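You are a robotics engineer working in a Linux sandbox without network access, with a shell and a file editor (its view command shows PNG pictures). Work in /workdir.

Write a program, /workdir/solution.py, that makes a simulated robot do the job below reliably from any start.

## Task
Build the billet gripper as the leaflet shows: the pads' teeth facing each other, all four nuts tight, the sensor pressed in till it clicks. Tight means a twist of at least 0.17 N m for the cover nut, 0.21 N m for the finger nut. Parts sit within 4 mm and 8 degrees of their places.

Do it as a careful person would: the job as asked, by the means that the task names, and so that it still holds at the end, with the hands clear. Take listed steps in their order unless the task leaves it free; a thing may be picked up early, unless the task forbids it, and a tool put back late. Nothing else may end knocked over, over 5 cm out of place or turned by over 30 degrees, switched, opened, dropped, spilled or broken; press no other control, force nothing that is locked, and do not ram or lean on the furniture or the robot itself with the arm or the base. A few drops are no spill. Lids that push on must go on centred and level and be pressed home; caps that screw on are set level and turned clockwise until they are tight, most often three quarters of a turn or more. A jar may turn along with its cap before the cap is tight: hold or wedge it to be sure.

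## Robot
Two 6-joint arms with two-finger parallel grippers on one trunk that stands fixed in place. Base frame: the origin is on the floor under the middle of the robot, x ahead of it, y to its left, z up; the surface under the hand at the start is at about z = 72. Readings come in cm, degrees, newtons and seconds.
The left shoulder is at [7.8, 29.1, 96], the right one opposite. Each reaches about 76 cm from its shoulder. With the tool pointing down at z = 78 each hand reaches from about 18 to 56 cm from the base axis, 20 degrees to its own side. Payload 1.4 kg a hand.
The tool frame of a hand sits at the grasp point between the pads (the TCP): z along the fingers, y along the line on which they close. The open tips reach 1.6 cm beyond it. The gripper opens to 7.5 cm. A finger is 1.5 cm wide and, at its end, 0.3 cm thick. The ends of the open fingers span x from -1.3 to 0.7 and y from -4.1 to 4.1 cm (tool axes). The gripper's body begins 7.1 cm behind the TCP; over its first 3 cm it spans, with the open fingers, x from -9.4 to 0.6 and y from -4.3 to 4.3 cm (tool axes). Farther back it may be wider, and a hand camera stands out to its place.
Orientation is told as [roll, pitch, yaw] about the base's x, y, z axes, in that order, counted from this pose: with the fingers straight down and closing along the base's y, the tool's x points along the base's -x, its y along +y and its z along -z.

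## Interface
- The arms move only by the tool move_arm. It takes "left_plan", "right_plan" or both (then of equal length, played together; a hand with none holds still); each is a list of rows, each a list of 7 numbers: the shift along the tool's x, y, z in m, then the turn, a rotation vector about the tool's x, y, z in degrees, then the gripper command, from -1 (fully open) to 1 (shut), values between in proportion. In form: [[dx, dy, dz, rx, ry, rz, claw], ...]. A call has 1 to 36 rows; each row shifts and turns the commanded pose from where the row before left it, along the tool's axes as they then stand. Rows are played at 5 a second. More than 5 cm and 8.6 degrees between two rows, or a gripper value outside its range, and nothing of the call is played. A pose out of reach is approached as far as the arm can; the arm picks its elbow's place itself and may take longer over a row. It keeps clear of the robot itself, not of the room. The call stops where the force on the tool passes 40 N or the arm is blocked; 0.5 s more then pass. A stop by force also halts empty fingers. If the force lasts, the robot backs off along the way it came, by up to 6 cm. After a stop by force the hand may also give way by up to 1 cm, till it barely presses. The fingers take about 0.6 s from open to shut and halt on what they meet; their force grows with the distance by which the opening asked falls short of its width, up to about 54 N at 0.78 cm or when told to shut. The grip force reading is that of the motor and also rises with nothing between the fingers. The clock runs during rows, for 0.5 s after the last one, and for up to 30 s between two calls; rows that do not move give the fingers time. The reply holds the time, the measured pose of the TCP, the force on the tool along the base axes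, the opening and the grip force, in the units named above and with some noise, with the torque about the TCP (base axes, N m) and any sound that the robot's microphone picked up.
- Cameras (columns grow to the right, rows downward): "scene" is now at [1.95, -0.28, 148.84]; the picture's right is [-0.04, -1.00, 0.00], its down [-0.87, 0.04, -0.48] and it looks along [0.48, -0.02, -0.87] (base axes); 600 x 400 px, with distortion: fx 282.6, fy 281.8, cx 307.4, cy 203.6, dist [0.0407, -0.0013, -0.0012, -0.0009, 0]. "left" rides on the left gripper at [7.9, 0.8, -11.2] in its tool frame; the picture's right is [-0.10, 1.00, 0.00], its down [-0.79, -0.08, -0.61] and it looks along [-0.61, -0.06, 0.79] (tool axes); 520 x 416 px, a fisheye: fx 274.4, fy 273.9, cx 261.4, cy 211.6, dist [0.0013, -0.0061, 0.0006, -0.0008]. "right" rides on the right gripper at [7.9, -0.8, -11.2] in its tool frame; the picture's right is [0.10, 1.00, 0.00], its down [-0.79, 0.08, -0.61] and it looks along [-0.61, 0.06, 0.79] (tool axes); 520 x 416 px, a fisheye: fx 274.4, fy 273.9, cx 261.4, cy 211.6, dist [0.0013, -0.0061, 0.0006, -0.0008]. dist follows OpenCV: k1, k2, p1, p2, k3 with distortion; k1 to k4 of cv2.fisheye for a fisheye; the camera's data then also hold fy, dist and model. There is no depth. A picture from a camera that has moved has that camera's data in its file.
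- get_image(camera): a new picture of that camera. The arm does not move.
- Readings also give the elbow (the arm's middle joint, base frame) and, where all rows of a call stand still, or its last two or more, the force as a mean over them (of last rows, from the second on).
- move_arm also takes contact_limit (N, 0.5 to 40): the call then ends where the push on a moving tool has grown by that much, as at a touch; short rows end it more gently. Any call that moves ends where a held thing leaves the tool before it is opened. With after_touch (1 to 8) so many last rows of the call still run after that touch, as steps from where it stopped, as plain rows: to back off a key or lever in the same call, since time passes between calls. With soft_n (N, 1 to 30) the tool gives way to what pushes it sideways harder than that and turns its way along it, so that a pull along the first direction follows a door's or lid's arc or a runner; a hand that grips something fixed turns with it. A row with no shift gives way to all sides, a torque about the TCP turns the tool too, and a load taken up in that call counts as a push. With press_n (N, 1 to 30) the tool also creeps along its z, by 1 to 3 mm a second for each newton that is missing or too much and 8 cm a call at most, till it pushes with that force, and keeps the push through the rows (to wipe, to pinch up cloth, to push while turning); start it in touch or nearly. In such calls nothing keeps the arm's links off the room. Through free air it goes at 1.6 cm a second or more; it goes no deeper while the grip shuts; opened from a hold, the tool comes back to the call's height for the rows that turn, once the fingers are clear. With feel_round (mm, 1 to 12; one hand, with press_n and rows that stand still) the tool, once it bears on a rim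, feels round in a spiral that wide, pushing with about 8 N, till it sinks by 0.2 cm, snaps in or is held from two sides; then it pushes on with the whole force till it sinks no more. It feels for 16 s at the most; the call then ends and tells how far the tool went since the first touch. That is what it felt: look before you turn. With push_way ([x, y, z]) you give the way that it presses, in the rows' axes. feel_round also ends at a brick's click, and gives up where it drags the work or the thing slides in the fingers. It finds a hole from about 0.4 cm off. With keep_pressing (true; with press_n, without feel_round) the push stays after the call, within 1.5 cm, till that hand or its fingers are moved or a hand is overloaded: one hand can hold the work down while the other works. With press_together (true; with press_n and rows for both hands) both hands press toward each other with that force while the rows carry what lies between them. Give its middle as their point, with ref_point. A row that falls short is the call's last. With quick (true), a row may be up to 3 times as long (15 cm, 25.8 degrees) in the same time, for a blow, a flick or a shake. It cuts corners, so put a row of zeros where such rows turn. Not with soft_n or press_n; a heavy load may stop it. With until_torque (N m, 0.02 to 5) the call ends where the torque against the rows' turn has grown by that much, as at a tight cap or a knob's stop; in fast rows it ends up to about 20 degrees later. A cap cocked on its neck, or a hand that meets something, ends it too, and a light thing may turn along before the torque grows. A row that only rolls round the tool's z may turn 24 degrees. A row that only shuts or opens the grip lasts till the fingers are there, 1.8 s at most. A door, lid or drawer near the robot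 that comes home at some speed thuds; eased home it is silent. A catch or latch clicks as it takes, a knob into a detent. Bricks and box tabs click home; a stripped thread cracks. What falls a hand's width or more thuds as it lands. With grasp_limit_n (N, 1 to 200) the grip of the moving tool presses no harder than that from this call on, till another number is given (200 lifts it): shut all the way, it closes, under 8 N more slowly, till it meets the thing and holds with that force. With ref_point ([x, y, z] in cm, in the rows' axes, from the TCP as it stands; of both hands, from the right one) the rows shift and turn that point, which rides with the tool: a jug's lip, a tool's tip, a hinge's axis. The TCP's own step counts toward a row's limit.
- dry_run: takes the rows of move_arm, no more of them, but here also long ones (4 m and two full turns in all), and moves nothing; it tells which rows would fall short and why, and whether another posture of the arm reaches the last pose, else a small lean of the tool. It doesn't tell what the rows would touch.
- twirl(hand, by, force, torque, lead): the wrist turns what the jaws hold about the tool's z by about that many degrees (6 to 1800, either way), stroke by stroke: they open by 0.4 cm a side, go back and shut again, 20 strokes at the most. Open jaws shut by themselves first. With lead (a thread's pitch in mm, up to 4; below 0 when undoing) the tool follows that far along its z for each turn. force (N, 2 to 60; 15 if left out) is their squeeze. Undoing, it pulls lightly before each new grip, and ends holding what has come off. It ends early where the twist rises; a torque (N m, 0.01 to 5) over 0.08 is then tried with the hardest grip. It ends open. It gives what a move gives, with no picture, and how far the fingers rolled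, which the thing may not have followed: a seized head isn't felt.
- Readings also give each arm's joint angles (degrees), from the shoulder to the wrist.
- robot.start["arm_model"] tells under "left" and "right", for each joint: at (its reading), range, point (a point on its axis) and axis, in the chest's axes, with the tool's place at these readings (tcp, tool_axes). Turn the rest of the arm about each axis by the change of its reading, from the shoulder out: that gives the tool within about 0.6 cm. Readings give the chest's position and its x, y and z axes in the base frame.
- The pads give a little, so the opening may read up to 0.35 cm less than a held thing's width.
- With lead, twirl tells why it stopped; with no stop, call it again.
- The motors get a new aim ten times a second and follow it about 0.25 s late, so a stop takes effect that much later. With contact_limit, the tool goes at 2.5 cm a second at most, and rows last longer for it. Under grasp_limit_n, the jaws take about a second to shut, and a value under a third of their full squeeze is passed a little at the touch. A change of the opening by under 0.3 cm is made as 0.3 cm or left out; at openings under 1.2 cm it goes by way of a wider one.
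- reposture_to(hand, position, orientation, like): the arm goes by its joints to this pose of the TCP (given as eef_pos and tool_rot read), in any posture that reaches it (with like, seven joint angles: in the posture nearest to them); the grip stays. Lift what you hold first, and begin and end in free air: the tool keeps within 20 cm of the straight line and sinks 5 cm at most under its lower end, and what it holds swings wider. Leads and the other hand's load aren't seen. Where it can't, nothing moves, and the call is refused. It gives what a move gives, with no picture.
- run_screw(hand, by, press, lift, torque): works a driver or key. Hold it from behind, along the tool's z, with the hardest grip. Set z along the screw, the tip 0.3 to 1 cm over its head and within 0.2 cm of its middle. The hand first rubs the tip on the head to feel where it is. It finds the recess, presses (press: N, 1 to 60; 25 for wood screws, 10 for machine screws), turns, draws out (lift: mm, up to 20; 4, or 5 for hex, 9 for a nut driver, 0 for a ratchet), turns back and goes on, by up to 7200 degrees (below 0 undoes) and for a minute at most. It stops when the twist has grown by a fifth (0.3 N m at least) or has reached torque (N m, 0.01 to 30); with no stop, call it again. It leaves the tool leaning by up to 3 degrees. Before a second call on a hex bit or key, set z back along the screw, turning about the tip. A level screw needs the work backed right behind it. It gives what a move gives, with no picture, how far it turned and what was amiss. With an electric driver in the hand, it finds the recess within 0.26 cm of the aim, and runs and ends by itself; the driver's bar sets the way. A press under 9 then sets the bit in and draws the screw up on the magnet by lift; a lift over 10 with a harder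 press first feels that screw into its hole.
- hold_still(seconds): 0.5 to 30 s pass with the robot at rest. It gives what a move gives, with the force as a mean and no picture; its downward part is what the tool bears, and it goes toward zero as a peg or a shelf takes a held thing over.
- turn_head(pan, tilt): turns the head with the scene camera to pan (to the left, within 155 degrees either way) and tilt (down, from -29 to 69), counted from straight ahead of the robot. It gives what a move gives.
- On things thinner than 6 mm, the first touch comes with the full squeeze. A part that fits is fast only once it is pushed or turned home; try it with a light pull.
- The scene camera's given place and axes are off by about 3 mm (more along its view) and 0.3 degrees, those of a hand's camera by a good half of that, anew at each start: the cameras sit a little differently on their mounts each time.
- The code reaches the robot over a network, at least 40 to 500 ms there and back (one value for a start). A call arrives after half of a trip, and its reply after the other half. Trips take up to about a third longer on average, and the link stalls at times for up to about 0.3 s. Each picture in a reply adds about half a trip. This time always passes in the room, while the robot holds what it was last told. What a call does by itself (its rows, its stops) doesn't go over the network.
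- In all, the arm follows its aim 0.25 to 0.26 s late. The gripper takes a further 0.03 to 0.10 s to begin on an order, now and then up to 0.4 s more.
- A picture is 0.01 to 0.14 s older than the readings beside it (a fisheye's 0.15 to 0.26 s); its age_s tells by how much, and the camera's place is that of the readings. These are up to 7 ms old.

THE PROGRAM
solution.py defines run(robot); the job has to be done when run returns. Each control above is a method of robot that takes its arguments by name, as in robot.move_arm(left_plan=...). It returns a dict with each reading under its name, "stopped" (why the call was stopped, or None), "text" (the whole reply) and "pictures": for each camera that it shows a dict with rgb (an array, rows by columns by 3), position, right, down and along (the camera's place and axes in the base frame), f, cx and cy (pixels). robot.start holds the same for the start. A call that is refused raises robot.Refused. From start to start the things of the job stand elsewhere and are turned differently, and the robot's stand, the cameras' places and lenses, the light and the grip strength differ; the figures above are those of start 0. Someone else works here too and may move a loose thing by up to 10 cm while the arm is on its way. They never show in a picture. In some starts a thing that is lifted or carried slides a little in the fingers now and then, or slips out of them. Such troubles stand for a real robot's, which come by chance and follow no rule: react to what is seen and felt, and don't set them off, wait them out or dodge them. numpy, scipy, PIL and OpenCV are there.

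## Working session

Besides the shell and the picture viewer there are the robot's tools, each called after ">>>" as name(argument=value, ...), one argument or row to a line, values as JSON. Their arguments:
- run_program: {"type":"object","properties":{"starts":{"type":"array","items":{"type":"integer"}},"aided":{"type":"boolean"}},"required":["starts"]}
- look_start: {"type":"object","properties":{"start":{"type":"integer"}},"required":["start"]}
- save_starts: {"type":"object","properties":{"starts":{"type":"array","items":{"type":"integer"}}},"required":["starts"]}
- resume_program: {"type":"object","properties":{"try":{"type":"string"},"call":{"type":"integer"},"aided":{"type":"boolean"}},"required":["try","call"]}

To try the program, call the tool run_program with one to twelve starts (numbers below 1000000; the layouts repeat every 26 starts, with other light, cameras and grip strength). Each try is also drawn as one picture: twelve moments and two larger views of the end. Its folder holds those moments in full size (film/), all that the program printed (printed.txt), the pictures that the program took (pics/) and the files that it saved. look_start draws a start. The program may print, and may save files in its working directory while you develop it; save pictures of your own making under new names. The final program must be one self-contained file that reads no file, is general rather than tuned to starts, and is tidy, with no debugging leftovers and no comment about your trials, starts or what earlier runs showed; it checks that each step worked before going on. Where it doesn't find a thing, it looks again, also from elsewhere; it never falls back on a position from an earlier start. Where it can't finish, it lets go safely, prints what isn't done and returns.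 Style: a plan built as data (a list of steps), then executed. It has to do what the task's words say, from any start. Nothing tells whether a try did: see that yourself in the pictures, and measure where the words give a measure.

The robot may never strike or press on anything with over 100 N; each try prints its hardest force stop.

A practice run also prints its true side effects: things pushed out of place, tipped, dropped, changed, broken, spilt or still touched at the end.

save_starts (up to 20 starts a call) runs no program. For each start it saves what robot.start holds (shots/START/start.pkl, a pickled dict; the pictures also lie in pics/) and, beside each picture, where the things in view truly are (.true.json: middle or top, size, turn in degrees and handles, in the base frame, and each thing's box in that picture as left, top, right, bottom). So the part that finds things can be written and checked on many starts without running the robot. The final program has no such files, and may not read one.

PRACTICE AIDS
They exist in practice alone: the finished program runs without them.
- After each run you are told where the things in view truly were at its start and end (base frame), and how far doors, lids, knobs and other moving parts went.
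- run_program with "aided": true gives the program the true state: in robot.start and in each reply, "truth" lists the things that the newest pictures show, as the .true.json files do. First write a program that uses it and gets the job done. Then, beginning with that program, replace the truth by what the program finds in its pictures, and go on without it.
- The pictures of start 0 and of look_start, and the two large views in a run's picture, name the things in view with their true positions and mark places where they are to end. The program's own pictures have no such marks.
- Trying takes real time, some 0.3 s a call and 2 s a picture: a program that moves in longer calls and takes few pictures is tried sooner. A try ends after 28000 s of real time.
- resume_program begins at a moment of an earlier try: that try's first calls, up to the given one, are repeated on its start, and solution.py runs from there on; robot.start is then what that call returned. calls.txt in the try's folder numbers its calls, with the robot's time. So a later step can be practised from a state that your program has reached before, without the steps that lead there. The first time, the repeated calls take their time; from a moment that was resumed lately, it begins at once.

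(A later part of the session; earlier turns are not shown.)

```bash
cd /workdir; cat src/4_*.py src/5_*.py
```

```text
# ---------------------------------------------------------------- what is known

class Thing:
    """One thing. While a hand holds it, its pose is counted in that hand's tool frame."""

    def __init__(self, kind, T, slot):
        self.kind, self.pose, self.slot, self.missed = kind, T, slot, []
        self.holder, self.fitted, self.verified, self.score, self.step = None, False, False, 1.0, None

    def world(self):
        return self.pose if self.holder is None else self.holder.tool() @ self.pose

    def centre(self):
        return apply(self.world(), self.kind.middle)


class Knowledge:
    """A Kalman filter over the errors of the arms and cameras and the poses of the things."""

    # Per arm: joint offsets, sag under load, backlash, errors that pass with the posture, camera mount, arm mount.
    OFFSET, SAG, PLAY, PASSING, MOUNT, BASE = (slice(k, k + 6) for k in range(0, 36, 6))
    ARM_MEANS = np.array([[0] * 6, [0, 0.045, 0.025, 0.28, 0.42, 0.1], [-0.17, 0, 0, 0, 0, 0], [0] * 6, [0] * 6,
                          [0, 0.06, -0.19, 0.001, -0.01, 0]])
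    ARM_SIGMAS = np.array([[0.2, 0.3, 0.25, 0.4, 0.3, 2], [0, 0.02, 0.02, 0.1, 0.12, 0.05],
                           [0.05, 0.02, 0.02, 0.03, 0.03, 0.03], [0.085, 0.045, 0.055, 0.08, 0.095, 0.06],
                           [0.13, 0.13, 0.3, 0.003, 0.003, 0.003], [0.2, 0.2, 0.12, 0.002, 0.004, 0]])
    # An offset of the wrist or the elbow comes with other offsets, and a shift of the arm, that make up for it at the tips.
    LINKED = np.array([[0, 0.2, -0.28, 2.6, 0, 0, 0.94, 0.05, -0.18], [0.52, 0, 0, 0, 1.6, 0, 0, -0.15, 0],
                       [0, -0.14, 0.4, 0, 0, 0, 0.2, -0.08, 0.04]])
    HEAD = slice(72, 78)
    SIZE = 78 + 6 * 24

    def __init__(self):
        self.errors, self.doubt, self.things, self.arms = np.zeros(self.SIZE), np.zeros((self.SIZE, self.SIZE)), [], []
        self.head_moved()

    def add_arm(self, arm):
        """Makes room for an arm's errors; gives their slot."""
        slot, mirror, linked = slice(36 * len(self.arms), 36 * len(self.arms) + 36), np.ones(36), np.zeros((3, 36))
        mirror[self.BASE] = 1, arm.side, 1, arm.side, 1, 1
        linked[:, self.OFFSET], linked[:, self.BASE][:, :3] = self.LINKED[:, :6], self.LINKED[:, 6:]
        self.errors[slot] = mirror * self.ARM_MEANS.ravel()
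        self.doubt[slot, slot] = np.diag(self.ARM_SIGMAS.ravel() ** 2) + (mirror * linked).T @ (mirror * linked)
        self.arms.append(arm)
        return slot

    def redefine(self, slot, J, noise):
        """From now on the slot's error is J times the old errors, plus noise."""
        rows = J @ self.doubt
        self.doubt[slot], self.doubt[:, slot] = rows, rows.T
        self.doubt[slot, slot] = rows @ J.T + noise

    def pick(self, slot, factor=np.eye(6)):
        J = np.zeros((6, self.SIZE))
        J[:, slot] = factor
        return J

    def head_moved(self):
        self.errors[self.HEAD] = 0
        self.redefine(self.HEAD, np.zeros((6, self.SIZE)), spread(0.3, 0.3, 0.5, 0.3, 0.3, 0.3))

    def passing(self, arm):
        return slice(arm.slot.start + self.PASSING.start, arm.slot.start + self.PASSING.stop)

    def arm_moved(self, arm, change):
        slot, kept = self.passing(arm), np.exp(-np.abs(change) / [1, 15, 15, 15, 15, 15] - np.abs(change).sum() / 90)
        self.errors[slot] *= kept
        self.redefine(slot, self.pick(slot, np.diag(kept)), np.diag((1 - kept ** 2) * self.ARM_SIGMAS[3] ** 2))

    def distrust(self, arm, factor):
        """In this posture the arm is farther off than usual."""
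        self.doubt[self.passing(arm), self.passing(arm)] += np.diag((factor * self.ARM_SIGMAS[3]) ** 2)

    def tool(self, arm):
        """The true tool pose, and its twist in the base frame for each error."""
        T, points, axes = chain(arm.side, arm.true_joints())
        J = np.zeros((6, self.SIZE))
        J[:, arm.slot][:, :24] = adjoint(arm.base()) @ np.vstack([np.cross(points, axes).T, axes.T]) * RAD @ arm.error_terms()
        J[:, arm.slot][:, self.BASE] = adjoint(pose(shoulder(arm.side)))
        return arm.base() @ T, J

    def camera(self, arm, picture):
        if arm is None:
            T = picture.told @ twist(self.errors[self.HEAD])
            return T, self.pick(self.HEAD, adjoint(T))
        T, J = self.tool(arm)
        T = T @ arm.mount @ twist(self.errors[arm.slot][self.MOUNT])
        J[:, arm.slot][:, self.MOUNT] = adjoint(T)
        return T, J

    def frame(self, thing):
        T, J = (np.eye(4), 0) if thing.holder is None else self.tool(thing.holder)
        T = T @ thing.pose
        return T, J + self.pick(thing.slot, adjoint(T))

    def add(self, kind, T):
        used = {thing.slot.start for thing in self.things}
        start = next(k for k in range(self.HEAD.stop, self.SIZE, 6) if k not in used)
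        self.things.append(Thing(kind, T, slice(start, start + 6)))
        return self.things[-1]

    def lay(self, thing, T, noise, support=None):
        """The thing stands at T, give or take the noise in level axes, on the same table as the support."""
        thing.holder, thing.pose = None, T
        level = adjoint(inverse(T) @ pose(apply(T, thing.kind.nose if thing.fitted else thing.kind.middle)))
        J = np.zeros((6, self.SIZE))
        if support is not None:
            J = adjoint(inverse(T)) @ self.frame(support)[1] if thing.fitted \
                else self.pick(support.slot, level @ np.diag([0, 0, 1, 0, 0, 0]))
        self.redefine(thing.slot, J, level @ noise @ level.T)

    def hold(self, thing, arm, meant, held, noise):
        """The jaws, meant to stand at a pose, have centred and squared the thing; in their plane it has stayed put."""
        (tool, tool_J), tips, kept = self.tool(arm), shift(z=TIP), np.array([1, 0, 1, 0, 1, 0])
        J = kept[:, None] * adjoint(inverse(tool @ tips)) @ (self.frame(thing)[1] - tool_J)
        off = twist(kept * untwist(inverse(tool @ tips) @ meant @ tips))
        thing.holder, thing.pose = arm, tips @ off @ inverse(held @ tips)
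        about = adjoint(inverse(thing.pose) @ tips)
        self.redefine(thing.slot, about @ J, about @ noise @ about.T)

    def loosen(self, thing, noise, *riders):
        """A thing may have moved, with what rides on it: about the fingertips if it is held, else about its middle."""
        pivot = shift(z=TIP) if thing.holder else thing.pose @ pose(thing.kind.middle)
        J = sum(self.pick(moved.slot, adjoint(inverse(moved.pose) @ pivot).T) for moved in (thing, *riders))
        self.doubt += J.T @ noise @ J

    def expect_fingertips(self, arm):
        camera = arm.mount @ twist(self.errors[arm.slot][self.MOUNT])
        H = np.zeros((6, self.SIZE))
        H[:, arm.slot][:, self.MOUNT] = -adjoint(camera)
        return inverse(camera), H, H @ self.doubt @ H.T + spread(0.06, 0.04, 0.06, 0.4, 0.4, 0.4)

    def expect(self, arm, picture, thing):
        """Where the camera should see the thing, how that hangs on the errors, and how sure it is."""
        camera, camera_J = self.camera(arm, picture)
        T, J = self.frame(thing)
        H = adjoint(inverse(T)) @ (J - camera_J)
        seen = inverse(camera) @ T
        middle = apply(seen, thing.kind.middle)
        bias = spread(*[2e-4 * np.linalg.norm(middle)] * 3, *[1.5 / thing.kind.size.max()] * 3)
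        bias[:3, :3] += np.outer(middle, middle) * (0.1 / thing.kind.size.max() ** 1.15 + 0.02 * (thing.kind.size[1] < 4)) ** 2
        about = adjoint(inverse(seen) @ pose(middle))
        return seen, H, H @ self.doubt @ H.T + about @ bias @ about.T

    def learn(self, expected, H, doubt, fit):
        gain = self.doubt @ H.T @ np.linalg.inv(doubt)
        change = gain @ untwist(inverse(expected) @ fit.pose)
        self.doubt -= gain @ (doubt - np.linalg.inv(np.linalg.inv(doubt) + fit.told)) @ gain.T
        self.doubt = (self.doubt + self.doubt.T) / 2
        self.errors[:self.HEAD.stop] += change[:self.HEAD.stop]
        for thing in self.things:
            thing.pose = thing.pose @ twist(change[thing.slot])


# ---------------------------------------------------------------- arms

TIP = 0.95
WIDEST = 7.5


def read_pose(place, angles):
    return pose(place, Rotation.from_euler('xyz', angles, degrees=True).as_matrix()) @ DOWN


class Arm:
    """One arm. It keeps track of the commanded joints, since the soft joints rest off their command."""

    def __init__(self, robot, name, knowledge):
        self.robot, self.name, self.side, self.knowledge = robot, name, SIDES[name], knowledge
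        self.slot = knowledge.add_arm(self)
        self.q, self.load, self.claw, self.mount, self.width, self.barred = None, None, -1.0, None, 0.0, []
        self.backlash, self.rest = np.zeros(6), aim((22, 54 * self.side, 99), 55 * self.side, 0)
        self.read(robot.start)
        self.command = self.q

    def note(self, reply):
        for arm in self.knowledge.arms:
            arm.read(reply)

    def read(self, reply):
        self.reply = reply
        self.told = read_pose(reply[self.name + '_eef_pos'], reply[self.name + '_tool_rot'])
        q = joints(self.side, self.told)
        if not np.isfinite(q).all():
            q = np.delete(np.array(reply[self.name + '_joint angles'], float), 2)
        if self.q is not None:
            change = q - self.q
            self.knowledge.arm_moved(self, change)
            self.backlash = np.where(np.abs(change) > 3, 0.4 * np.sign(change), np.clip(self.backlash + change / 0.2, -1, 1))
        self.q, self.opening = q, reply[self.name + '_opening']

    def error_terms(self, q=None):
        """How the joints' errors follow from the filter's, as the arm stands or at rest in another posture."""
        lag = self.command - self.q if q is None else np.zeros(6)
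        load = gravity_load(self.side, self.q if q is None else q) - STIFFNESS * lag
        play = 0.35 * np.tanh(lag / 0.2) + 0.65 * self.backlash * (q is None)
        return np.hstack([np.eye(6), np.diag(load), np.diag(play), np.eye(6)])

    def error(self, q=None):
        return self.error_terms(q) @ self.knowledge.errors[self.slot][:24]

    def true_joints(self):
        return self.q + self.error()

    def base(self):
        """The motion that takes the arm from its nominal mount to its true one."""
        return pose(shoulder(self.side)) @ twist(self.knowledge.errors[self.slot][Knowledge.BASE]) @ pose(-shoulder(self.side))

    def tool(self, q=None):
        """The true tool pose, now or at one or many sets of true joint angles."""
        return self.base() @ forward(self.side, self.true_joints() if q is None else q)

    def joints_at(self, tools):
        return joints(self.side, inverse(self.base()) @ tools)

    def out(self):
        return gap(self.tool(), self.rest)[0] > 5

    def reading_for(self, T):
        """The joint readings at which the tool truly has this pose."""
        q = self.joints_at(T)
        return q - self.error(q) if np.isfinite(q).all() else q

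    def room_at(self, tools):
        """Roughly how many degrees the joints are from a limit, from the robot's body or from a posture that failed."""
        q = self.joints_at(tools) - self.knowledge.errors[self.slot][Knowledge.OFFSET]
        distance = np.minimum(from_body(forward(self.side, q)) - 1.6, from_body(tools) - 0.6)
        return np.fmin.reduce([room(q), 1 + 4 * distance, *(np.abs(q - barred).max(-1) - 8 for barred in self.barred)])

    def bar(self, T):
        self.barred.append(self.reading_for(T))

    def resync(self):
        """Makes the command known again after the robot has changed it, by setting it to the reading."""
        try:
            self.note(self.robot.reposture_to(hand=self.name, position=list(self.reply[self.name + '_eef_pos']),
                                              orientation=list(self.reply[self.name + '_tool_rot'])))
            self.command = self.q
        except self.robot.Refused:
            pass

    def rows(self, poses):
        return [[*map(float, untwist(inverse(a) @ b) / [100, 100, 100, RAD, RAD, RAD]), self.claw] for a, b in zip(poses, poses[1:])]

    def gets_past(self, corners):
        """Whether the robot would let this arm go through these true joint angles, for all the other arm."""
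        corners = np.array([self.command] + [q - self.error(q) for q in corners])
        along = np.r_[0, np.cumsum(np.abs(np.diff(corners, axis=0)) @ [3, 3, 2, 1, 1, 1] + 1)]
        way = np.array([np.interp(np.linspace(0, along[-1], 37), along, angles) for angles in corners.T]).T
        return 'other arm' not in self.robot.dry_run(**{self.name + '_plan': self.rows(forward(self.side, way))})['text']

    def play(self, *commands, pace=1.0, wait=0, **options):
        """Moves through joint commands in a straight line from each to the next; tells why it stopped, if it did."""
        poses = [forward(self.side, self.command)]
        for command in commands:
            command = np.clip(command, LOWEST, HIGHEST)
            change = command - self.command
            steps = 1
            while True:
                stretch = [forward(self.side, self.command + change * k / steps) for k in range(steps + 1)]
                worst = max(max(np.divide(gap(a, b), (4.5, 8.0))) for a, b in zip(stretch, stretch[1:])) / pace
                if worst <= 1:
                    break
                steps = int(steps * worst) + 1
            poses += stretch[1:]
            self.command, last = command, change / steps
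        if commands and wait > 1:
            poses[-1:-1] = [forward(self.side, self.command - last * k) for k in (0.45, 0.15)]
        poses += poses[-1:] * wait
        rows = self.rows(poses)
        for first in range(0, len(rows), 36):
            self.note(self.robot.move_arm(**{self.name + '_plan': rows[first:first + 36]}, **options))
            if self.reply['stopped']:
                why = self.reply['stopped']
                for arm in self.knowledge.arms:
                    arm.command = arm.q
                    arm.resync()
                return why
        return None

    def strain(self, q, force, point):
        """How far the joints give under a force, in N, on a point of the tool."""
        return jacobian(self.side, q, point)[:3].T @ force / (100 * RAD * STIFFNESS)

    def push(self, force, point=(0, 0, TIP)):
        """Leans with a point of the tool on what it touches."""
        self.play(self.q + self.trail(self.q, 0) + self.strain(self.q, force, point), pace=0.3, wait=2)

    def twist(self):
        """The clockwise torque about the vertical that the tool applies: from the joints' give and from the motors."""
        J = jacobian(self.side, self.q, (0, 0, TIP)) / RAD
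        J[:3] /= 100
        lag = self.command - self.q
        lag[3:] -= np.clip(lag, -FRICTION, FRICTION)[3:]
        noise, usual = np.diag((STIFFNESS * [0.3, 0.5, 0.8, 0.5, 0.3, 0.15]) ** 2), np.diag([9, 9, 9, 0.25, 0.25, 1])
        wrench = usual @ J @ np.linalg.solve(J.T @ usual @ J + noise, STIFFNESS * lag)
        return (self.reply[self.name + '_torque'][2] - wrench[5]) / 2

    def trail(self, q, way):
        """How far the command has to be ahead of the joints to move them one way or the other."""
        load = np.zeros(6)
        if self.load is not None:
            load = self.strain(q, -UP * self.load.kind.weight, apply(self.load.pose, self.load.kind.middle))
        return way * (FRICTION + GEAR_LOSS * np.abs(gravity_load(self.side, q) / STIFFNESS + load)) - load

    def follow(self, *readings, **options):
        """Moves the joints through these readings, taking up their friction before each leg."""
        commands, start = [self.command], self.q
        for goal in readings:
            way = np.clip((goal - start) / 0.3, -1, 1)
            taut = start + self.trail(start, way)
            if np.abs(taut - commands[-1]).max() > 0.35 and np.abs(goal - start).max() < 15:
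                commands.append(taut)
            commands.append(goal + self.trail(goal, way))
            start = goal
        return self.play(*commands[1:], **options)

    def open_to(self, opening):
        """Sets the jaws' opening for the moves that follow."""
        self.claw = float(np.clip(1 - 2 * opening / WIDEST, -1, 1))

    def set_jaws(self, opening, grasp_limit_n=200):
        self.open_to(opening)
        return self.play(wait=2, grasp_limit_n=grasp_limit_n)

    def miss(self, goal, point):
        """The shift of a point of the tool, and the turn, that are still needed to reach a tool pose."""
        tool = self.tool()
        return np.r_[apply(goal, point) - apply(tool, point), untwist(goal @ inverse(tool))[3:]]

    def nudge(self, change):
        """Turns some joints a little, and leaves the commands of the others as they are."""
        way = np.sign(change)
        lag = way * np.maximum(way * self.trail(self.q, 0.8 * way), way * (self.command - self.q))
        return self.play(np.where(way, self.q + change + lag, self.command), pace=0.4, wait=1)

    def settle(self, goal, point=(0, 0, TIP), within=(0.08, 0.12, 1.0), tries=5):
        """Brings a point of the tool to its place, leaving a joint alone where its jerk would do more harm than good."""
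        scale = np.array([within[0], within[0], within[1], *[within[2] * RAD] * 3])
        jerk = np.array([0.12, 0.15 + 0.25 * ramp(self.q[2], 75, 40), 0.2, 0.15, 0.12, 0.12])
        for _ in range(tries):
            miss = self.miss(goal, point) / scale
            J = jacobian(self.side, self.true_joints(), point) / scale[:, None]
            options = [(miss @ miss, np.zeros(6))]
            for used in ([3], [4], [3, 4], [3, 4, 5], [2, 3, 4], [1, 3, 4], [1, 3, 4, 5], [0, 1, 3, 4, 5], [1, 2, 3, 4, 5], range(6)):
                change = np.zeros(6)
                change[used] = np.linalg.lstsq(J[:, used], miss, rcond=None)[0]
                change *= np.linalg.norm(J * change, axis=0) > 0.4
                options.append((np.sum((miss - J @ change) ** 2) + np.sum((J * jerk * (change != 0)) ** 2), change))
            change = min(options, key=lambda option: option[0])[1]
            if np.abs(miss).max() < 1 or not change.any() or self.nudge(change):
                return

    def glide(self, goal, pace=0.5, **options):
        """Moves the tool along a straight line."""
        start = self.tool()
        way = np.r_[goal[:3, 3] - start[:3, 3], untwist(inverse(start) @ goal)[3:]]
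        steps = 1 + int(max(np.divide(gap(start, goal), (4.0, 7.0))) / pace)
        readings = [self.reading_for(pose(way[:3] * k) @ start @ twist(np.r_[0, 0, 0, way[3:] * k]))
                    for k in np.arange(1, steps + 1) / steps]
        if not np.isfinite(readings).all():
            raise Trouble('a straight move is out of reach')
        return self.follow(*readings, **options)

    def links(self, q=None):
        """Points along the arm from the shoulder to the fingertips."""
        tool, points, _ = chain(self.side, self.true_joints() if q is None else q)
        return apply(self.base(), np.vstack([points[1:5], apply(tool, [(-4.4, 0, -8), (0, 0, 0), (7.9, 0, -11.2)])]))

    def balls(self, q=None):
        """The arm, its hand and what that holds, as centres and radii."""
        ends = np.c_[self.links(q), [6, 6, 5, 4.5, 6, 4.3, 3]]
        balls = np.linspace(ends[[0, 1, 2, 3, 4, 4]], ends[[1, 2, 3, 4, 5, 6]], 6).reshape(-1, 4)
        if self.load is None:
            return balls
        held = apply(self.tool(q) @ self.load.pose, self.load.kind.shape.points[::12])
        return np.vstack([balls, np.c_[held, np.full(len(held), 0.5)]])

    def shape(self):
        """The arm above the gripper, coarsely, in the base frame."""
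        s, cube = Shape(), np.vstack([square(-1, 1, -1, 1, -1), square(-1, 1, -1, 1, 1)])
        ends = self.links()
        for a, b, half in ((0, 1, 5), (1, 2, 5), (2, 3, 4), (3, 4, 3.5), (4, 6, 2)):
            s.solid('dark', ends[a] + half * cube, ends[b] + half * cube)
        return s


# ---------------------------------------------------------------- obstacles and grasps

def hand_points():
    """Points on the hand as x, y, z and the side of the finger that carries them; those near the tips first."""
    tips, rest = [], []
    for a, b in zip(FINGER_OUTLINE, FINGER_OUTLINE[1:]):
        near = min(a[1], b[1]) >= -3
        for x, z, thick in np.linspace(a, b, 2 + int(np.hypot(*(b - a)[:2]) / (0.4 if near else 1.2)))[1:]:
            (tips if near else rest).extend((x, side * y, z, side) for side in (1, -1) for y in (0, thick))
    rest += [(x, y, -6.3, 0) for x in np.linspace(-9.4, 0.7, 7) for y in np.linspace(-5.2, 5.2, 7)]
    rest += [(x, y, -9.5, 0) for x in (-9.4, -4.4, 0.7) for y in (-5.2, 0, 5.2)]
    rest += [(x, y, z, 0) for z in (-12, -15, -18, -21) for x, y, _ in circle(-4.4, 0, 3.6, 0, 8)]
    rest += [(x, y, z, 0) for x, z in ((8.8, -10.5), (7, -11.9), (10.1, -12.3), (8.4, -13.6)) for y in (-1.7, 0, 1.7)]
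    rest += [(x, 0, -11.6, 0) for x in (1.5, 3, 4.5, 6)]
    return np.array(tips + rest), len(tips)


HAND, TIP_POINTS = hand_points()
SHELF = Shape()
SHELF.solid('dark', square(-15, 14.9, -42.8, 42.8, 79), square(-15, 14.9, -42.8, 42.8, 85))


class Obstacles:
    """A height map of what stands on the table."""

    CELL = 0.2

    def __init__(self, things, wall, level):
        self.heights = np.full((EXTENT * CELL / self.CELL).astype(int), level, np.float32)
        solids = [apply(thing.pose, solid.corners) for thing in things for solid in thing.kind.shape.solids]
        for corners in sorted(solids, key=lambda corners: corners[:, 2].max()):
            fill(self.heights, cells(corners, self.CELL), float(corners[:, 2].max()))
        for corners in wall:
            fill(self.heights, cells(corners, self.CELL), float(corners[:, 2].max()))
        self.grown = {}

    def above(self, points, margin):
        """How far each point is over whatever lies within the margin of it."""
        if margin not in self.grown:
            self.grown[margin] = cv2.dilate(self.heights, disc(round(margin / self.CELL)))
        i, j = np.moveaxis(np.clip(np.round(cells(points, self.CELL)).astype(int), 0, np.array(self.heights.shape) - 1), -1, 0)
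        return points[..., 2] - self.grown[margin][i, j]

    def clearance(self, tools, openings, margin=0.2, carried=np.zeros((0, 3))):
        """The least height of the hand, and of what it carries, over the obstacles, for each tool pose."""
        R, p = np.swapaxes(tools[:, :3, :3], 1, 2), tools[:, None, :3, 3]
        points = HAND[:, :3] @ R + p + HAND[:, 3:] * R[:, None, 1] * np.reshape(openings, (-1, 1, 1)) / 2
        least = np.minimum(self.above(points[:, :TIP_POINTS], margin).min(1),
                           self.above(points[:, TIP_POINTS:], margin + 0.6).min(1) - 0.3)
        return np.minimum(least, self.above(carried @ R + p, margin).min(1, initial=99))


# `tool` is the tool's pose in the thing's frame before the jaws shut, `held` the same afterwards.
Grasp = namedtuple('Grasp', 'tool held span grip')
Stop = namedtuple('Stop', 'thing tool opening')
Carry = namedtuple('Carry', 'cost arm grasp source target final')


def tilt_of(tools):
    return np.arctan2(-tools[..., 2, 0], -tools[..., 2, 2]) / RAD


def level(tools):
    """Whether the jaws close along the level, with the fingers leaning no more than the hand's shape allows."""
    return (np.abs(tools[..., 2, 1]) < 0.1) & (tilt_of(tools) > -41) & (tilt_of(tools) < 76)


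def grasps(kind, rests=None):
    """All the ways to hold a thing in these rests that keep the fingertips off the table."""
    rests, options = rests or kind.rests[:1], []
    flips = (0,) if len(kind.spins) > 1 and all(rest[2, 2] > 0.99 for rest in rests) else (0, 180)
    for grip, flip, lean in product(kind.grips, flips, range(-180, 180, 5)):
        centred = pose(grip.point) @ turn('z', grip.across) @ turn('x', 90 * grip.endwise) @ aim((0, 0, 0), flip, lean) @ shift(z=-TIP)
        span, lifts = (grip.width + 2.4 * np.sin(abs(grip.skew) * RAD)) / np.cos(grip.skew * RAD), []
        for rest in rests:
            if not level(rest @ centred):
                continue
            lifts.append(max(0.14 - apply(rest @ centred, HAND[:TIP_POINTS, :3])[:, 2].min(), 0))
            held, pivot = inverse(rest) @ shift(z=lifts[-1]) @ rest @ centred, inverse(rest) @ pose(apply(rest, grip.point))
            fingers = apply(held, HAND[:, :3] + np.outer(HAND[:, 3], (0, grip.width / 2 + 0.1, 0)))
            if lifts[-1] < 0.9 and lifts[-1] not in lifts[:-1] and not kind.shape.holds(fingers).any():
                options.append(Grasp(pivot @ turn('z', grip.skew) @ inverse(pivot) @ held, held, min(span, 5.9), grip))
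    return options


def posture_cost(arm, tools, lift, stretch=2.0, ahead=0.0):
    """How awkward these tool poses are for an arm; infinite where they, or the poses above them, are out of reach.
    Close to the body, the pose above may lie so far ahead."""
    q = arm.joints_at(shift(z=lift) @ tools)
    left = np.minimum(arm.room_at(tools), np.max([arm.room_at(shift(x, 0, lift) @ tools) for x in {0, ahead}], 0))
    cost = ((tilt_of(tools) - 15) / 35) ** 2 + stretch * ramp(q[..., 2], 70, 25) ** 2 + ((q[..., 4] - 90) / 45) ** 2 \
        + (q[..., 5] / 130) ** 2 + 2 * ramp(left, 10, 2) ** 2
    return np.where(left > 2, cost, np.inf)


def site_costs(kind, sites, arm, options, obstacles, lift, seating=False):
    """For each pose of the thing and each grasp: the cost, the best equivalent pose's turn, and the jaws' opening."""
    loose = len(sites) == 1 and not seating
    spins = range(0, 360, 5) if kind.spins == ROUND and loose else kind.spins
    spins = turn('z', np.array(spins if abs(sites[0][2, 2]) > 0.9 else [0]))
    tools = np.array(sites)[:, None, None] @ spins @ np.array([grasp.tool for grasp in options])[:, None]
    cost, todo = np.full(tools.shape[:3], np.inf), level(tools)
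    cost[todo] = posture_cost(arm, tools[todo], lift, 4.0 if seating else 2.0, 1.5 * loose)
    if len(sites) > 1:
        cost[(cost > 4) | (cost > cost.min(2, keepdims=True))] = np.inf
    spans = np.broadcast_to(np.array([grasp.span for grasp in options])[:, None], cost.shape)
    openings, todo = np.zeros(cost.shape), np.isfinite(cost)
    todo[todo] = obstacles.clearance(shift(z=lift) @ tools[todo], spans[todo] + 1.6) > 0.1
    cost[~todo] = np.inf
    for slack, margin, extra in ((1.6, 0.6, 0), (1.6, 0.2, 0.4), (0.9, 0.2, 1.2), (0.45, 0, 2.0))[:3 + seating]:
        free = todo.copy()
        free[todo] = obstacles.clearance(tools[todo], spans[todo] + slack, margin) > 0.05
        cost[free] += extra
        openings[free] = spans[free] + slack
        todo &= ~free
    cost[todo] = np.inf
    best = cost.argmin(2)[..., None]
    return (np.take_along_axis(cost, best, 2)[..., 0] + [grasp.grip.cost / 2 for grasp in options],
            spins[best[..., 0]], np.take_along_axis(openings, best, 2)[..., 0])


def plan_carry(thing, seat, rise, relays, arms, obstacles, favourite=None, aside=False):
    """The first carry of the cheapest way to the seat, straight or by setting the thing down in between.
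    The relays are the poses in which it could be set down, in one list for each of its rests."""
    kind, source = thing.kind, thing.pose
    options = grasps(kind, kind.way_up(source))
    after = [grasp._replace(tool=grasp.held, span=grasp.grip.width) for grasp in options]
    starts = [site_costs(kind, [source], arm, options, obstacles, 2.5) for arm in arms]
    seated = [grasp._replace(tool=shift(z=grasp.grip.short or 0) @ grasp.tool) for grasp in after]
    ends = [site_costs(kind, [seat], arm, seated, obstacles, rise + 0.3, True) for arm in arms]
    direct = np.array([2 * end[0][0] for end in ends]) + [np.inf if grasp.grip.short is None else 0 for grasp in options]
    onward, via = direct, np.full(direct.shape, -1)
    if relays:
        batches = [batch for sites in relays for batch in np.array_split(sites, 1 + len(sites) // 20)]
        stops = [[np.concatenate(parts) for parts in zip(*(site_costs(kind, sites, arm, after, obstacles, 3.0) for sites in batches))]
                 for arm in arms]
        costs, relays = np.array([stop[0] for stop in stops]), sum(relays, [])
        for _ in range(3):
            by_relay = costs + (costs + onward[:, None]).min((0, 2))[:, None] + 3
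            via = np.where(by_relay.min(1) < direct, by_relay.argmin(1), -1)
            onward = np.minimum(direct, by_relay.min(1))
        if aside:
            onward, via = by_relay.min(1), by_relay.argmin(1)
    total = np.array([start[0][0] - 0.7 * (arm is favourite) for start, arm in zip(starts, arms)]) + onward \
        + [2 * thing.missed.count(grasp.grip) for grasp in options]
    a, g = np.unravel_index(total.argmin(), total.shape)
    if not np.isfinite(total[a, g]):
        return None

    def stop(table, site, k, grasp):
        T = site @ table[1][k, g]
        return Stop(T, T @ grasp.tool, table[2][k, g])

    k = via[a, g]
    target = stop(ends[a], seat, 0, after[g]) if k < 0 else stop(stops[a], relays[k], k, after[g])
    return Carry(total[a, g], arms[a], options[g], stop(starts[a], source, 0, options[g]), target, k < 0)
```

```bash
cd /workdir; cat src/6_*.py
```

```text
# ---------------------------------------------------------------- looking and getting about

APART = 2.5


class Bench:
    """The work place: what stands where, how to look at it, and how to get a hand there."""

    def __init__(self, robot):
        self.robot, self.knowledge = robot, Knowledge()
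        self.arms = [Arm(robot, name, self.knowledge) for name in SIDES]
        self.housing, self.top, self.paper, self.allowed, self.wall, self.last_seen = None, None, None, None, [], {}
        for arm in self.arms:
            picture = self.picture(arm)
            arm.mount = inverse(arm.told) @ picture.told
            self.measure_mount(picture)
            arm.resync()

    def other(self, arm):
        return self.arms[arm is self.arms[0]]

    def loose(self, kind=None):
        return [thing for thing in self.knowledge.things
                if not thing.fitted and thing.holder is None and kind in (None, thing.kind)]

    def table(self):
        return TABLE if self.housing is None else self.housing.pose[2, 3] - 0.12

    def needed(self, kind):
        return kind.count - sum(thing.kind is kind for thing in self.knowledge.things if thing.fitted or thing.holder)

    def spares(self, kind):
        """The likeliest loose things of a kind, no more of them than are still needed."""
        return sorted(self.loose(kind), key=lambda thing: -thing.score)[:self.needed(kind)]

    def standing(self):
        """All that stands on the table, without the doubtful finds of a kind whose number is full."""
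        return [thing for thing in self.knowledge.things if thing.holder is None
                and (thing.fitted or thing.score > 0.58 and self.needed(thing.kind) or thing in self.spares(thing.kind))]

    def obstacles(self, *without):
        things = [thing for thing in self.standing() if thing not in without]
        return Obstacles(things, self.wall, self.table())

    # -------- pictures

    def picture(self, arm):
        """A new picture from a hand's camera, or from the head's for None, once the arm has stopped swaying."""
        time.sleep(0.3)
        camera = arm.name if arm else 'scene'
        picture = Picture(self.robot.get_image(camera=camera)['pictures'][camera])
        picture.arm = arm
        return picture

    def camera(self, picture):
        return self.knowledge.camera(picture.arm, picture)[0]

    def screen(self, picture, loose=True):
        """Notes what may block the picture's view: the arms and the things known so far."""
        back = inverse(self.camera(picture))
        picture.screens = [(thing, thing.kind.shape, back @ thing.world(), 0.08) for thing in self.knowledge.things
                           if loose or thing.fitted or thing.holder]
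        for arm in self.arms:
            picture.screens.append((None, gripper_shape(arm.opening), back @ arm.tool(), 0.15 if picture.arm else 2))
            if arm is not picture.arm:
                picture.screens.append((None, arm.shape(), back, 0.5))
        picture.screens.append((None, SHELF, back, 0.5))

    def measure(self, picture, thing, least=0.45, trust=True):
        """Fits a thing's edges near where it is expected and learns from that; tells whether it was there."""
        self.screen(picture)
        shape = thing.kind.shape
        expected, H, doubt = self.knowledge.expect(picture.arm, picture, thing)
        points, pixels, _, weights = picture.outline(shape, expected, thing)
        if weights.sum() < (50 if thing is self.housing else 10):
            return None
        motion = picture.motion(expected, points, pixels)
        blur = np.sqrt(np.einsum('nij,jk,nik->n', motion, doubt, motion).mean())
        fits = [picture.fit(shape, expected, doubt, None, thing, (2.5, 1.5, 1, 0.7, 0.7)[2 if blur < 1.2 else 0:])]
        if blur > 2 or fits[0].quality < 0.55:
            start = picture.slide(shape, expected, int(np.clip(3 * blur, 6, 45)), thing)
            fits.append(picture.fit(shape, expected, doubt, start, thing, (4, 2.5, 1.5, 1, 0.7, 0.7)[1 if blur < 6 else 0:]))
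        fit = max(fits, key=lambda fit: fit.quality)
        away = untwist(inverse(expected) @ fit.pose)
        surprise = np.sqrt(away @ np.linalg.solve(doubt, away))
        trace('measure', picture, thing, fit, blur, surprise)
        if trust and picture.arm and fit.quality > 0.55:
            if thing.holder and surprise > 3.5:
                self.knowledge.loosen(thing, spread(0.3, 0.03, 0.3, 0.5, 4, 0.5))
                return self.measure(picture, thing, least, False)
            if surprise > 4.5 and thing in [self.housing] + self.loose():
                self.knowledge.distrust(picture.arm, surprise / 2)
                if thing is not self.housing:
                    self.knowledge.loosen(thing, spread(0.1, 0.1, 0.1, 1, 1, 1))
                return self.measure(picture, thing, least, False)
        if fit.quality < least or surprise > 6:
            return False
        self.knowledge.learn(expected, H, doubt, fit)
        return True

    def measure_mount(self, picture):
        """Learns from the open fingertips how the camera sits on its hand."""
        picture.screens = []
        expected, H, doubt = self.knowledge.expect_fingertips(picture.arm)
        fit = max((picture.fit(FINGERTIPS, expected, doubt, start, None, (4, 2.5, 1.5, 1, 0.7, 0.7))
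                   for start in (None, picture.slide(FINGERTIPS, expected, 10))), key=lambda fit: fit.quality)
        if fit.quality > 0.55:
            self.knowledge.learn(expected, H, doubt, fit)

    def look(self, arm, *things):
        """Takes a picture and measures the housing, where it is near, and these things in it."""
        picture = self.picture(arm)
        if np.linalg.norm(self.camera(picture)[:3, 3] - self.housing.centre()) < 38:
            self.measure(picture, self.housing)
        return picture, [self.measure(picture, thing) for thing in things]

    def take_stock(self, picture, centre=None, radius=None):
        """Replaces what is known of the loose things in view by what the picture shows."""
        self.screen(picture, loose=False)
        camera = self.camera(picture)
        view = TopView(picture, camera, self.top, centre, radius)
        inside = np.ones(EXTENT, bool) if centre is None else np.linalg.norm((places() - centre)[..., :2], axis=2) < radius - 3
        known = self.loose()
        fitted = [thing.kind for thing in self.knowledge.things if thing.fitted]
        kinds = [kind for kind in PARTS + (BLOCK,) if fitted.count(kind) < kind.count]
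        for find in view.find(kinds, self.allowed & inside, self.last_seen):
            where = apply(find.pose, find.kind.middle)
            if self.paper[tuple(np.clip(cells(where).astype(int), 0, EXTENT - 1))]:
                continue
            clear = picture.shows(apply(inverse(camera) @ find.pose, find.kind.shape.points)).mean()
            twins = [thing for thing in known if thing.kind is find.kind
                     and np.linalg.norm(thing.centre() - where) < 2 + find.kind.size.max() / 4]
            if twins:
                known.remove(twins[0])
                if clear < 0.6 or (twins[0].verified and not picture.arm and np.linalg.norm(twins[0].centre() - where) < 1):
                    continue
            elif find.score < 0.45 or len(self.knowledge.things) >= 23:
                continue
            thing = twins[0] if twins else self.knowledge.add(find.kind, find.pose)
            self.put(thing, find.pose)
            thing.score = find.score
            thing.verified = bool(picture.arm) and np.linalg.norm(camera[:3, 3] - where) < 30 and clear > 0.6
        for thing in known:
            where, points = thing.centre(), apply(inverse(camera) @ thing.pose, thing.kind.shape.points)
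            near = centre is None or np.linalg.norm((where - centre)[:2]) < radius - 3 - thing.kind.size.max() / 2
            if near and picture.shows(points).mean() > 0.8 and (picture.arm or thing.kind is not BLOCK):
                self.knowledge.things.remove(thing)
        return view

    def put(self, thing, T, slack=0.6):
        """Notes that a thing rests on the table in the way that is nearest to this pose."""
        rest = thing.kind.rests[thing.kind.attitude(T)]
        axis = 0 if abs(rest[2, 2]) > 0.9 else 2
        heading = (np.arctan2(T[1, axis], T[0, axis]) - np.arctan2(rest[1, axis], rest[0, axis])) / RAD
        laid = shift(z=self.table()) @ turn('z', heading if thing.kind.period(rest) else 0) @ rest
        laid = shift(*(apply(T, thing.kind.middle) - apply(laid, thing.kind.middle))[:2]) @ laid
        self.knowledge.lay(thing, laid, spread(slack, slack, 0.03, 0.1, 0.1, 8 * slack), self.housing)

    # -------- the head's view

    def face(self, point):
        self.robot.turn_head(pan=float(np.arctan2(point[1], point[0]) / RAD),
                             tilt=float(min(np.arctan2(149 - TABLE, np.hypot(*point[:2])) / RAD, 68)))
        self.knowledge.head_moved()

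    def find_housing(self):
        for target in (None, (52, 0), (40, -35), (40, 35), (15, -50), (15, 50)):
            if target:
                self.face(target)
            picture = self.picture(None)
            self.screen(picture)
            finds = TopView(picture, picture.told).find([HOUSING])
            if finds and finds[0].score > 0.5:
                self.housing = self.knowledge.add(HOUSING, finds[0].pose)
                self.housing.fitted = True
                self.knowledge.lay(self.housing, finds[0].pose, spread(1, 1, 0.2, 0.02, 0.02, 2))
                return
        raise Trouble('the housing is nowhere to be seen')

    def map_table(self, picture):
        """Finds the extent of the table top and the leaflet that stands on it."""
        self.screen(picture, loose=False)
        view = TopView(picture, self.camera(picture))
        back, left, _ = np.moveaxis(apply(inverse(self.housing.pose), places()), -1, 0)
        paper = ((view.colours['white'] > 0.5) & (back > 7) & (back < 60) & (np.abs(left) < 38)).astype(np.uint8)
        outlines, _ = cv2.findContours(cv2.morphologyEx(paper, cv2.MORPH_CLOSE, disc(3)), cv2.RETR_EXTERNAL, cv2.CHAIN_APPROX_SIMPLE)
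        cv2.drawContours(paper, outlines, -1, 1, -1)
        paper &= cv2.dilate(cv2.morphologyEx(paper, cv2.MORPH_OPEN, disc(15)), disc(8))
        if paper.any():
            spots = cv2.convexHull(np.argwhere(paper))[:, 0]
            fill(paper, spots, 1)
            foot = np.c_[CORNER + spots * CELL, np.full(len(spots), TABLE + 2)]
            self.wall = [foot + k * (0.8 * self.housing.pose[:3, 0] + 2 * UP) for k in range(14)]
        near = (np.abs(back) < 36) & (np.abs(left) < 56)
        bare = cv2.morphologyEx((view.colours['table'] > 0.5).astype(np.uint8), cv2.MORPH_OPEN, disc(6))
        top = np.zeros_like(bare)
        fill(top, np.argwhere((bare > 0) & near & (paper == 0)), 1)
        self.paper = paper > 0
        self.top = (top > 0) & (paper == 0) & (view.seen > 0)
        self.allowed = near & (cv2.erode(paper, disc(10)) == 0) & ((cv2.dilate(top, disc(10)) > 0) | (view.seen == 0))

    def survey(self):
        """With the arms out of the way, sees from the head where everything is; gives the places in plain view."""
        self.park(*self.arms)
        if self.housing is None:
            self.find_housing()
            self.face(apply(self.housing.pose, (-5, 0, 0)))
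        picture = self.picture(None)
        self.measure(picture, self.housing, 0.3)
        if self.top is None:
            self.map_table(picture)
        return self.take_stock(picture).seen > 0

    # -------- moving

    def raised(self, arm, T, height, nearer=0.0):
        """The pose lifted to a height, and moved towards or from the shoulder as far as the reach demands."""
        inward = shoulder(arm.side)[:2] - T[:2, 3]
        options = np.array([shift(*((nearer + back) * inward / np.linalg.norm(inward)), max(height - T[2, 3], 0)) @ T
                            for back in sorted(np.arange(-12, 20, 0.5), key=abs)])
        return next(iter(options[arm.room_at(options) > 1.5]), T)

    def over(self, arm, T, height):
        return self.raised(arm, T, T[2, 3] + height)

    def apart(self, arm, q):
        """The least room between the two arms, with this one at q."""
        a, b = arm.balls(q), self.other(arm).balls()
        return (np.linalg.norm(a[:, None, :3] - b[:, :3], axis=2) - a[:, None, 3] - b[:, 3]).min()

    def route(self, arm, goal):
        """The corners of a free way in joint angles, no higher than the obstacles demand, and its room from the other arm."""
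        obstacles, start = self.obstacles(), arm.tool()
        carried = np.zeros((0, 3)) if arm.load is None else apply(arm.load.pose, arm.load.kind.shape.points[::3])
        top, home = max(start[2, 3], goal[2, 3]), aim(shoulder(arm.side) + (28, 0, 4), 0, 10)
        ways = [(top + rise, nearer, []) for rise in (0, 2, 4, 7, 10, 14, 18, 23) for nearer in (0, 4)[:1 + (rise > 3)]]
        routes = ([self.raised(arm, start, height, nearer), *via, self.raised(arm, goal, height, nearer)]
                  for height, nearer, via in ways + [(92, 0, [home]), (100, 0, [home]), (96, 6, [home])])
        distance, angle = gap(start, goal)
        margin, height = (0.4, 0.3) if distance < 2.5 and angle < 12 else (1.2, 1.0)
        best, apart = None, min(self.apart(arm, arm.true_joints()), APART + 1)
        for route in routes:
            corners = [arm.true_joints()] + [arm.joints_at(T) for T in route + [goal]]
            if not np.isfinite(corners).all():
                continue
            legs = [np.linspace(a, b, 2 + int(np.abs(b - a).max() / 1.5)) for a, b in zip(corners, corners[1:])]
            tools = [arm.tool(leg) for leg in legs]
            middle, free = np.vstack(tools[1:-1]), arm.room_at(np.vstack(tools))
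            lowest = (middle[:, 2] @ np.c_[np.vstack([HULL, carried]), np.ones(len(HULL) + len(carried))].T).min()
            ends = [obstacles.clearance(leg, arm.opening, 0.2, carried) for leg in (tools[0], tools[-1][::-1])]
            nearest = min(self.apart(arm, q) for q in np.vstack(legs)[::3]) if self.other(arm).out() else np.inf
            faults = [height - obstacles.clearance(middle, arm.opening, margin, carried).min(),
                      (TABLE + 7.5 - lowest) / 12 * (distance > 10),
                      (min(free[0], free[-1], 1.5) - free.min() - 0.5) / 2,
                      *(min(heights[0], 0.3) - heights.min() - 0.2 for heights in ends),
                      0.2 - obstacles.clearance(middle, arm.opening, 0.2, carried).min()]
            if nearest < 10 and max(faults[1:]) < 0.8 and not arm.gets_past(corners[1:]):
                nearest = -np.inf
            fault = max(0.7 * np.tanh(max(faults[0], apart - nearest - 0.3) / 2), *faults[1:])
            trace('route', faults)
            if best is None or fault < best[0]:
                best = fault, corners, nearest
            if fault <= 0:
                break
        if best is None or best[0] > 0.8:
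            raise Trouble('no free way for the %s hand' % arm.name)
        return best[1:]

    def travel(self, arm, goal, wait=3, beside=False):
        """Takes the tool to a pose in free air, with the other arm out of the way unless it is to work beside it."""
        if not beside:
            self.park(self.other(arm))
        corners, _ = self.route(arm, goal)
        readings = [q - arm.error(q) for before, q in zip(corners, corners[1:]) if np.abs(q - before).max() > 0.05]
        why = arm.follow(*readings, pace=1.0 if arm.load is None else 0.6, wait=wait)
        if why:
            raise Trouble('the %s hand was stopped on its way: %s' % (arm.name, why))
        if np.abs(arm.command - arm.q - arm.trail(arm.q, 0)).max() > 4:
            arm.resync()
            if gap(arm.tool(), goal)[0] > 3:
                if not beside:
                    arm.bar(goal)
                raise Trouble('the %s hand falls short of its goal' % arm.name)

    def park(self, *arms):
        """Takes arms to their rests, the one with the freer way first."""
        arms = [arm for arm in arms if arm.out()]
        if len(arms) > 1:
            arms.sort(key=lambda arm: -self.route(arm, arm.rest)[1])
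        for arm in arms:
            self.travel(arm, arm.rest, wait=0, beside=True)
            arm.resync()

    def viewpoints(self, arm, point, distance, margin=3.0):
        """Tool poses from which the hand's camera sees a point from this far, with the cost of each."""
        ahead = (7.9 - 0.37 * distance, 0, 0.93 * distance - 11.2)
        tools = np.array([aim(point, heading, tilt) @ shift(*ahead @ -np.eye(3))
                          for heading in range(-180, 180, 10) for tilt in range(-30, 51, 10)])
        costs = posture_cost(arm, tools, 0)
        costs[self.obstacles().clearance(tools, WIDEST, margin) < margin] = np.inf
        return tools[np.isfinite(costs)], costs[np.isfinite(costs)]

    def calibrate(self, arm):
        """Looks at the housing from several sides, which teaches the filter the arm's errors."""
        point = apply(self.housing.pose, (0, 0, 4))
        tools, costs = (np.concatenate(parts) for parts in zip(*(self.viewpoints(arm, point, d, 4.0) for d in (22, 28, 34))))
        angles, chosen = arm.joints_at(tools), []
        for _ in range(min(7, len(tools))):
            novelty = np.min([np.linalg.norm((angles - angles[k]) * [1, 1, 1, 1, 1, 0.6], axis=1) for k in chosen] or [0 * costs], 0)
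            distance = np.linalg.norm(tools[:, :3, 3] - point, axis=1)
            chosen.append(int(np.argmax(novelty - 6 * costs - 1.5 * distance)))
        seen = 0
        while chosen:
            k = chosen.pop(int(np.argmin([np.abs(angles[k] - arm.q).max() for k in chosen])) if seen else 0)
            if arm.room_at(tools[k]) < 1.5:
                continue
            self.travel(arm, tools[k])
            picture = self.picture(arm)
            if seen < 3:
                self.measure_mount(picture)
            seen += bool(self.measure(picture, self.housing))
        if len(tools) and seen < 3:
            raise Trouble('the %s hand\'s camera does not find the housing' % arm.name)
```

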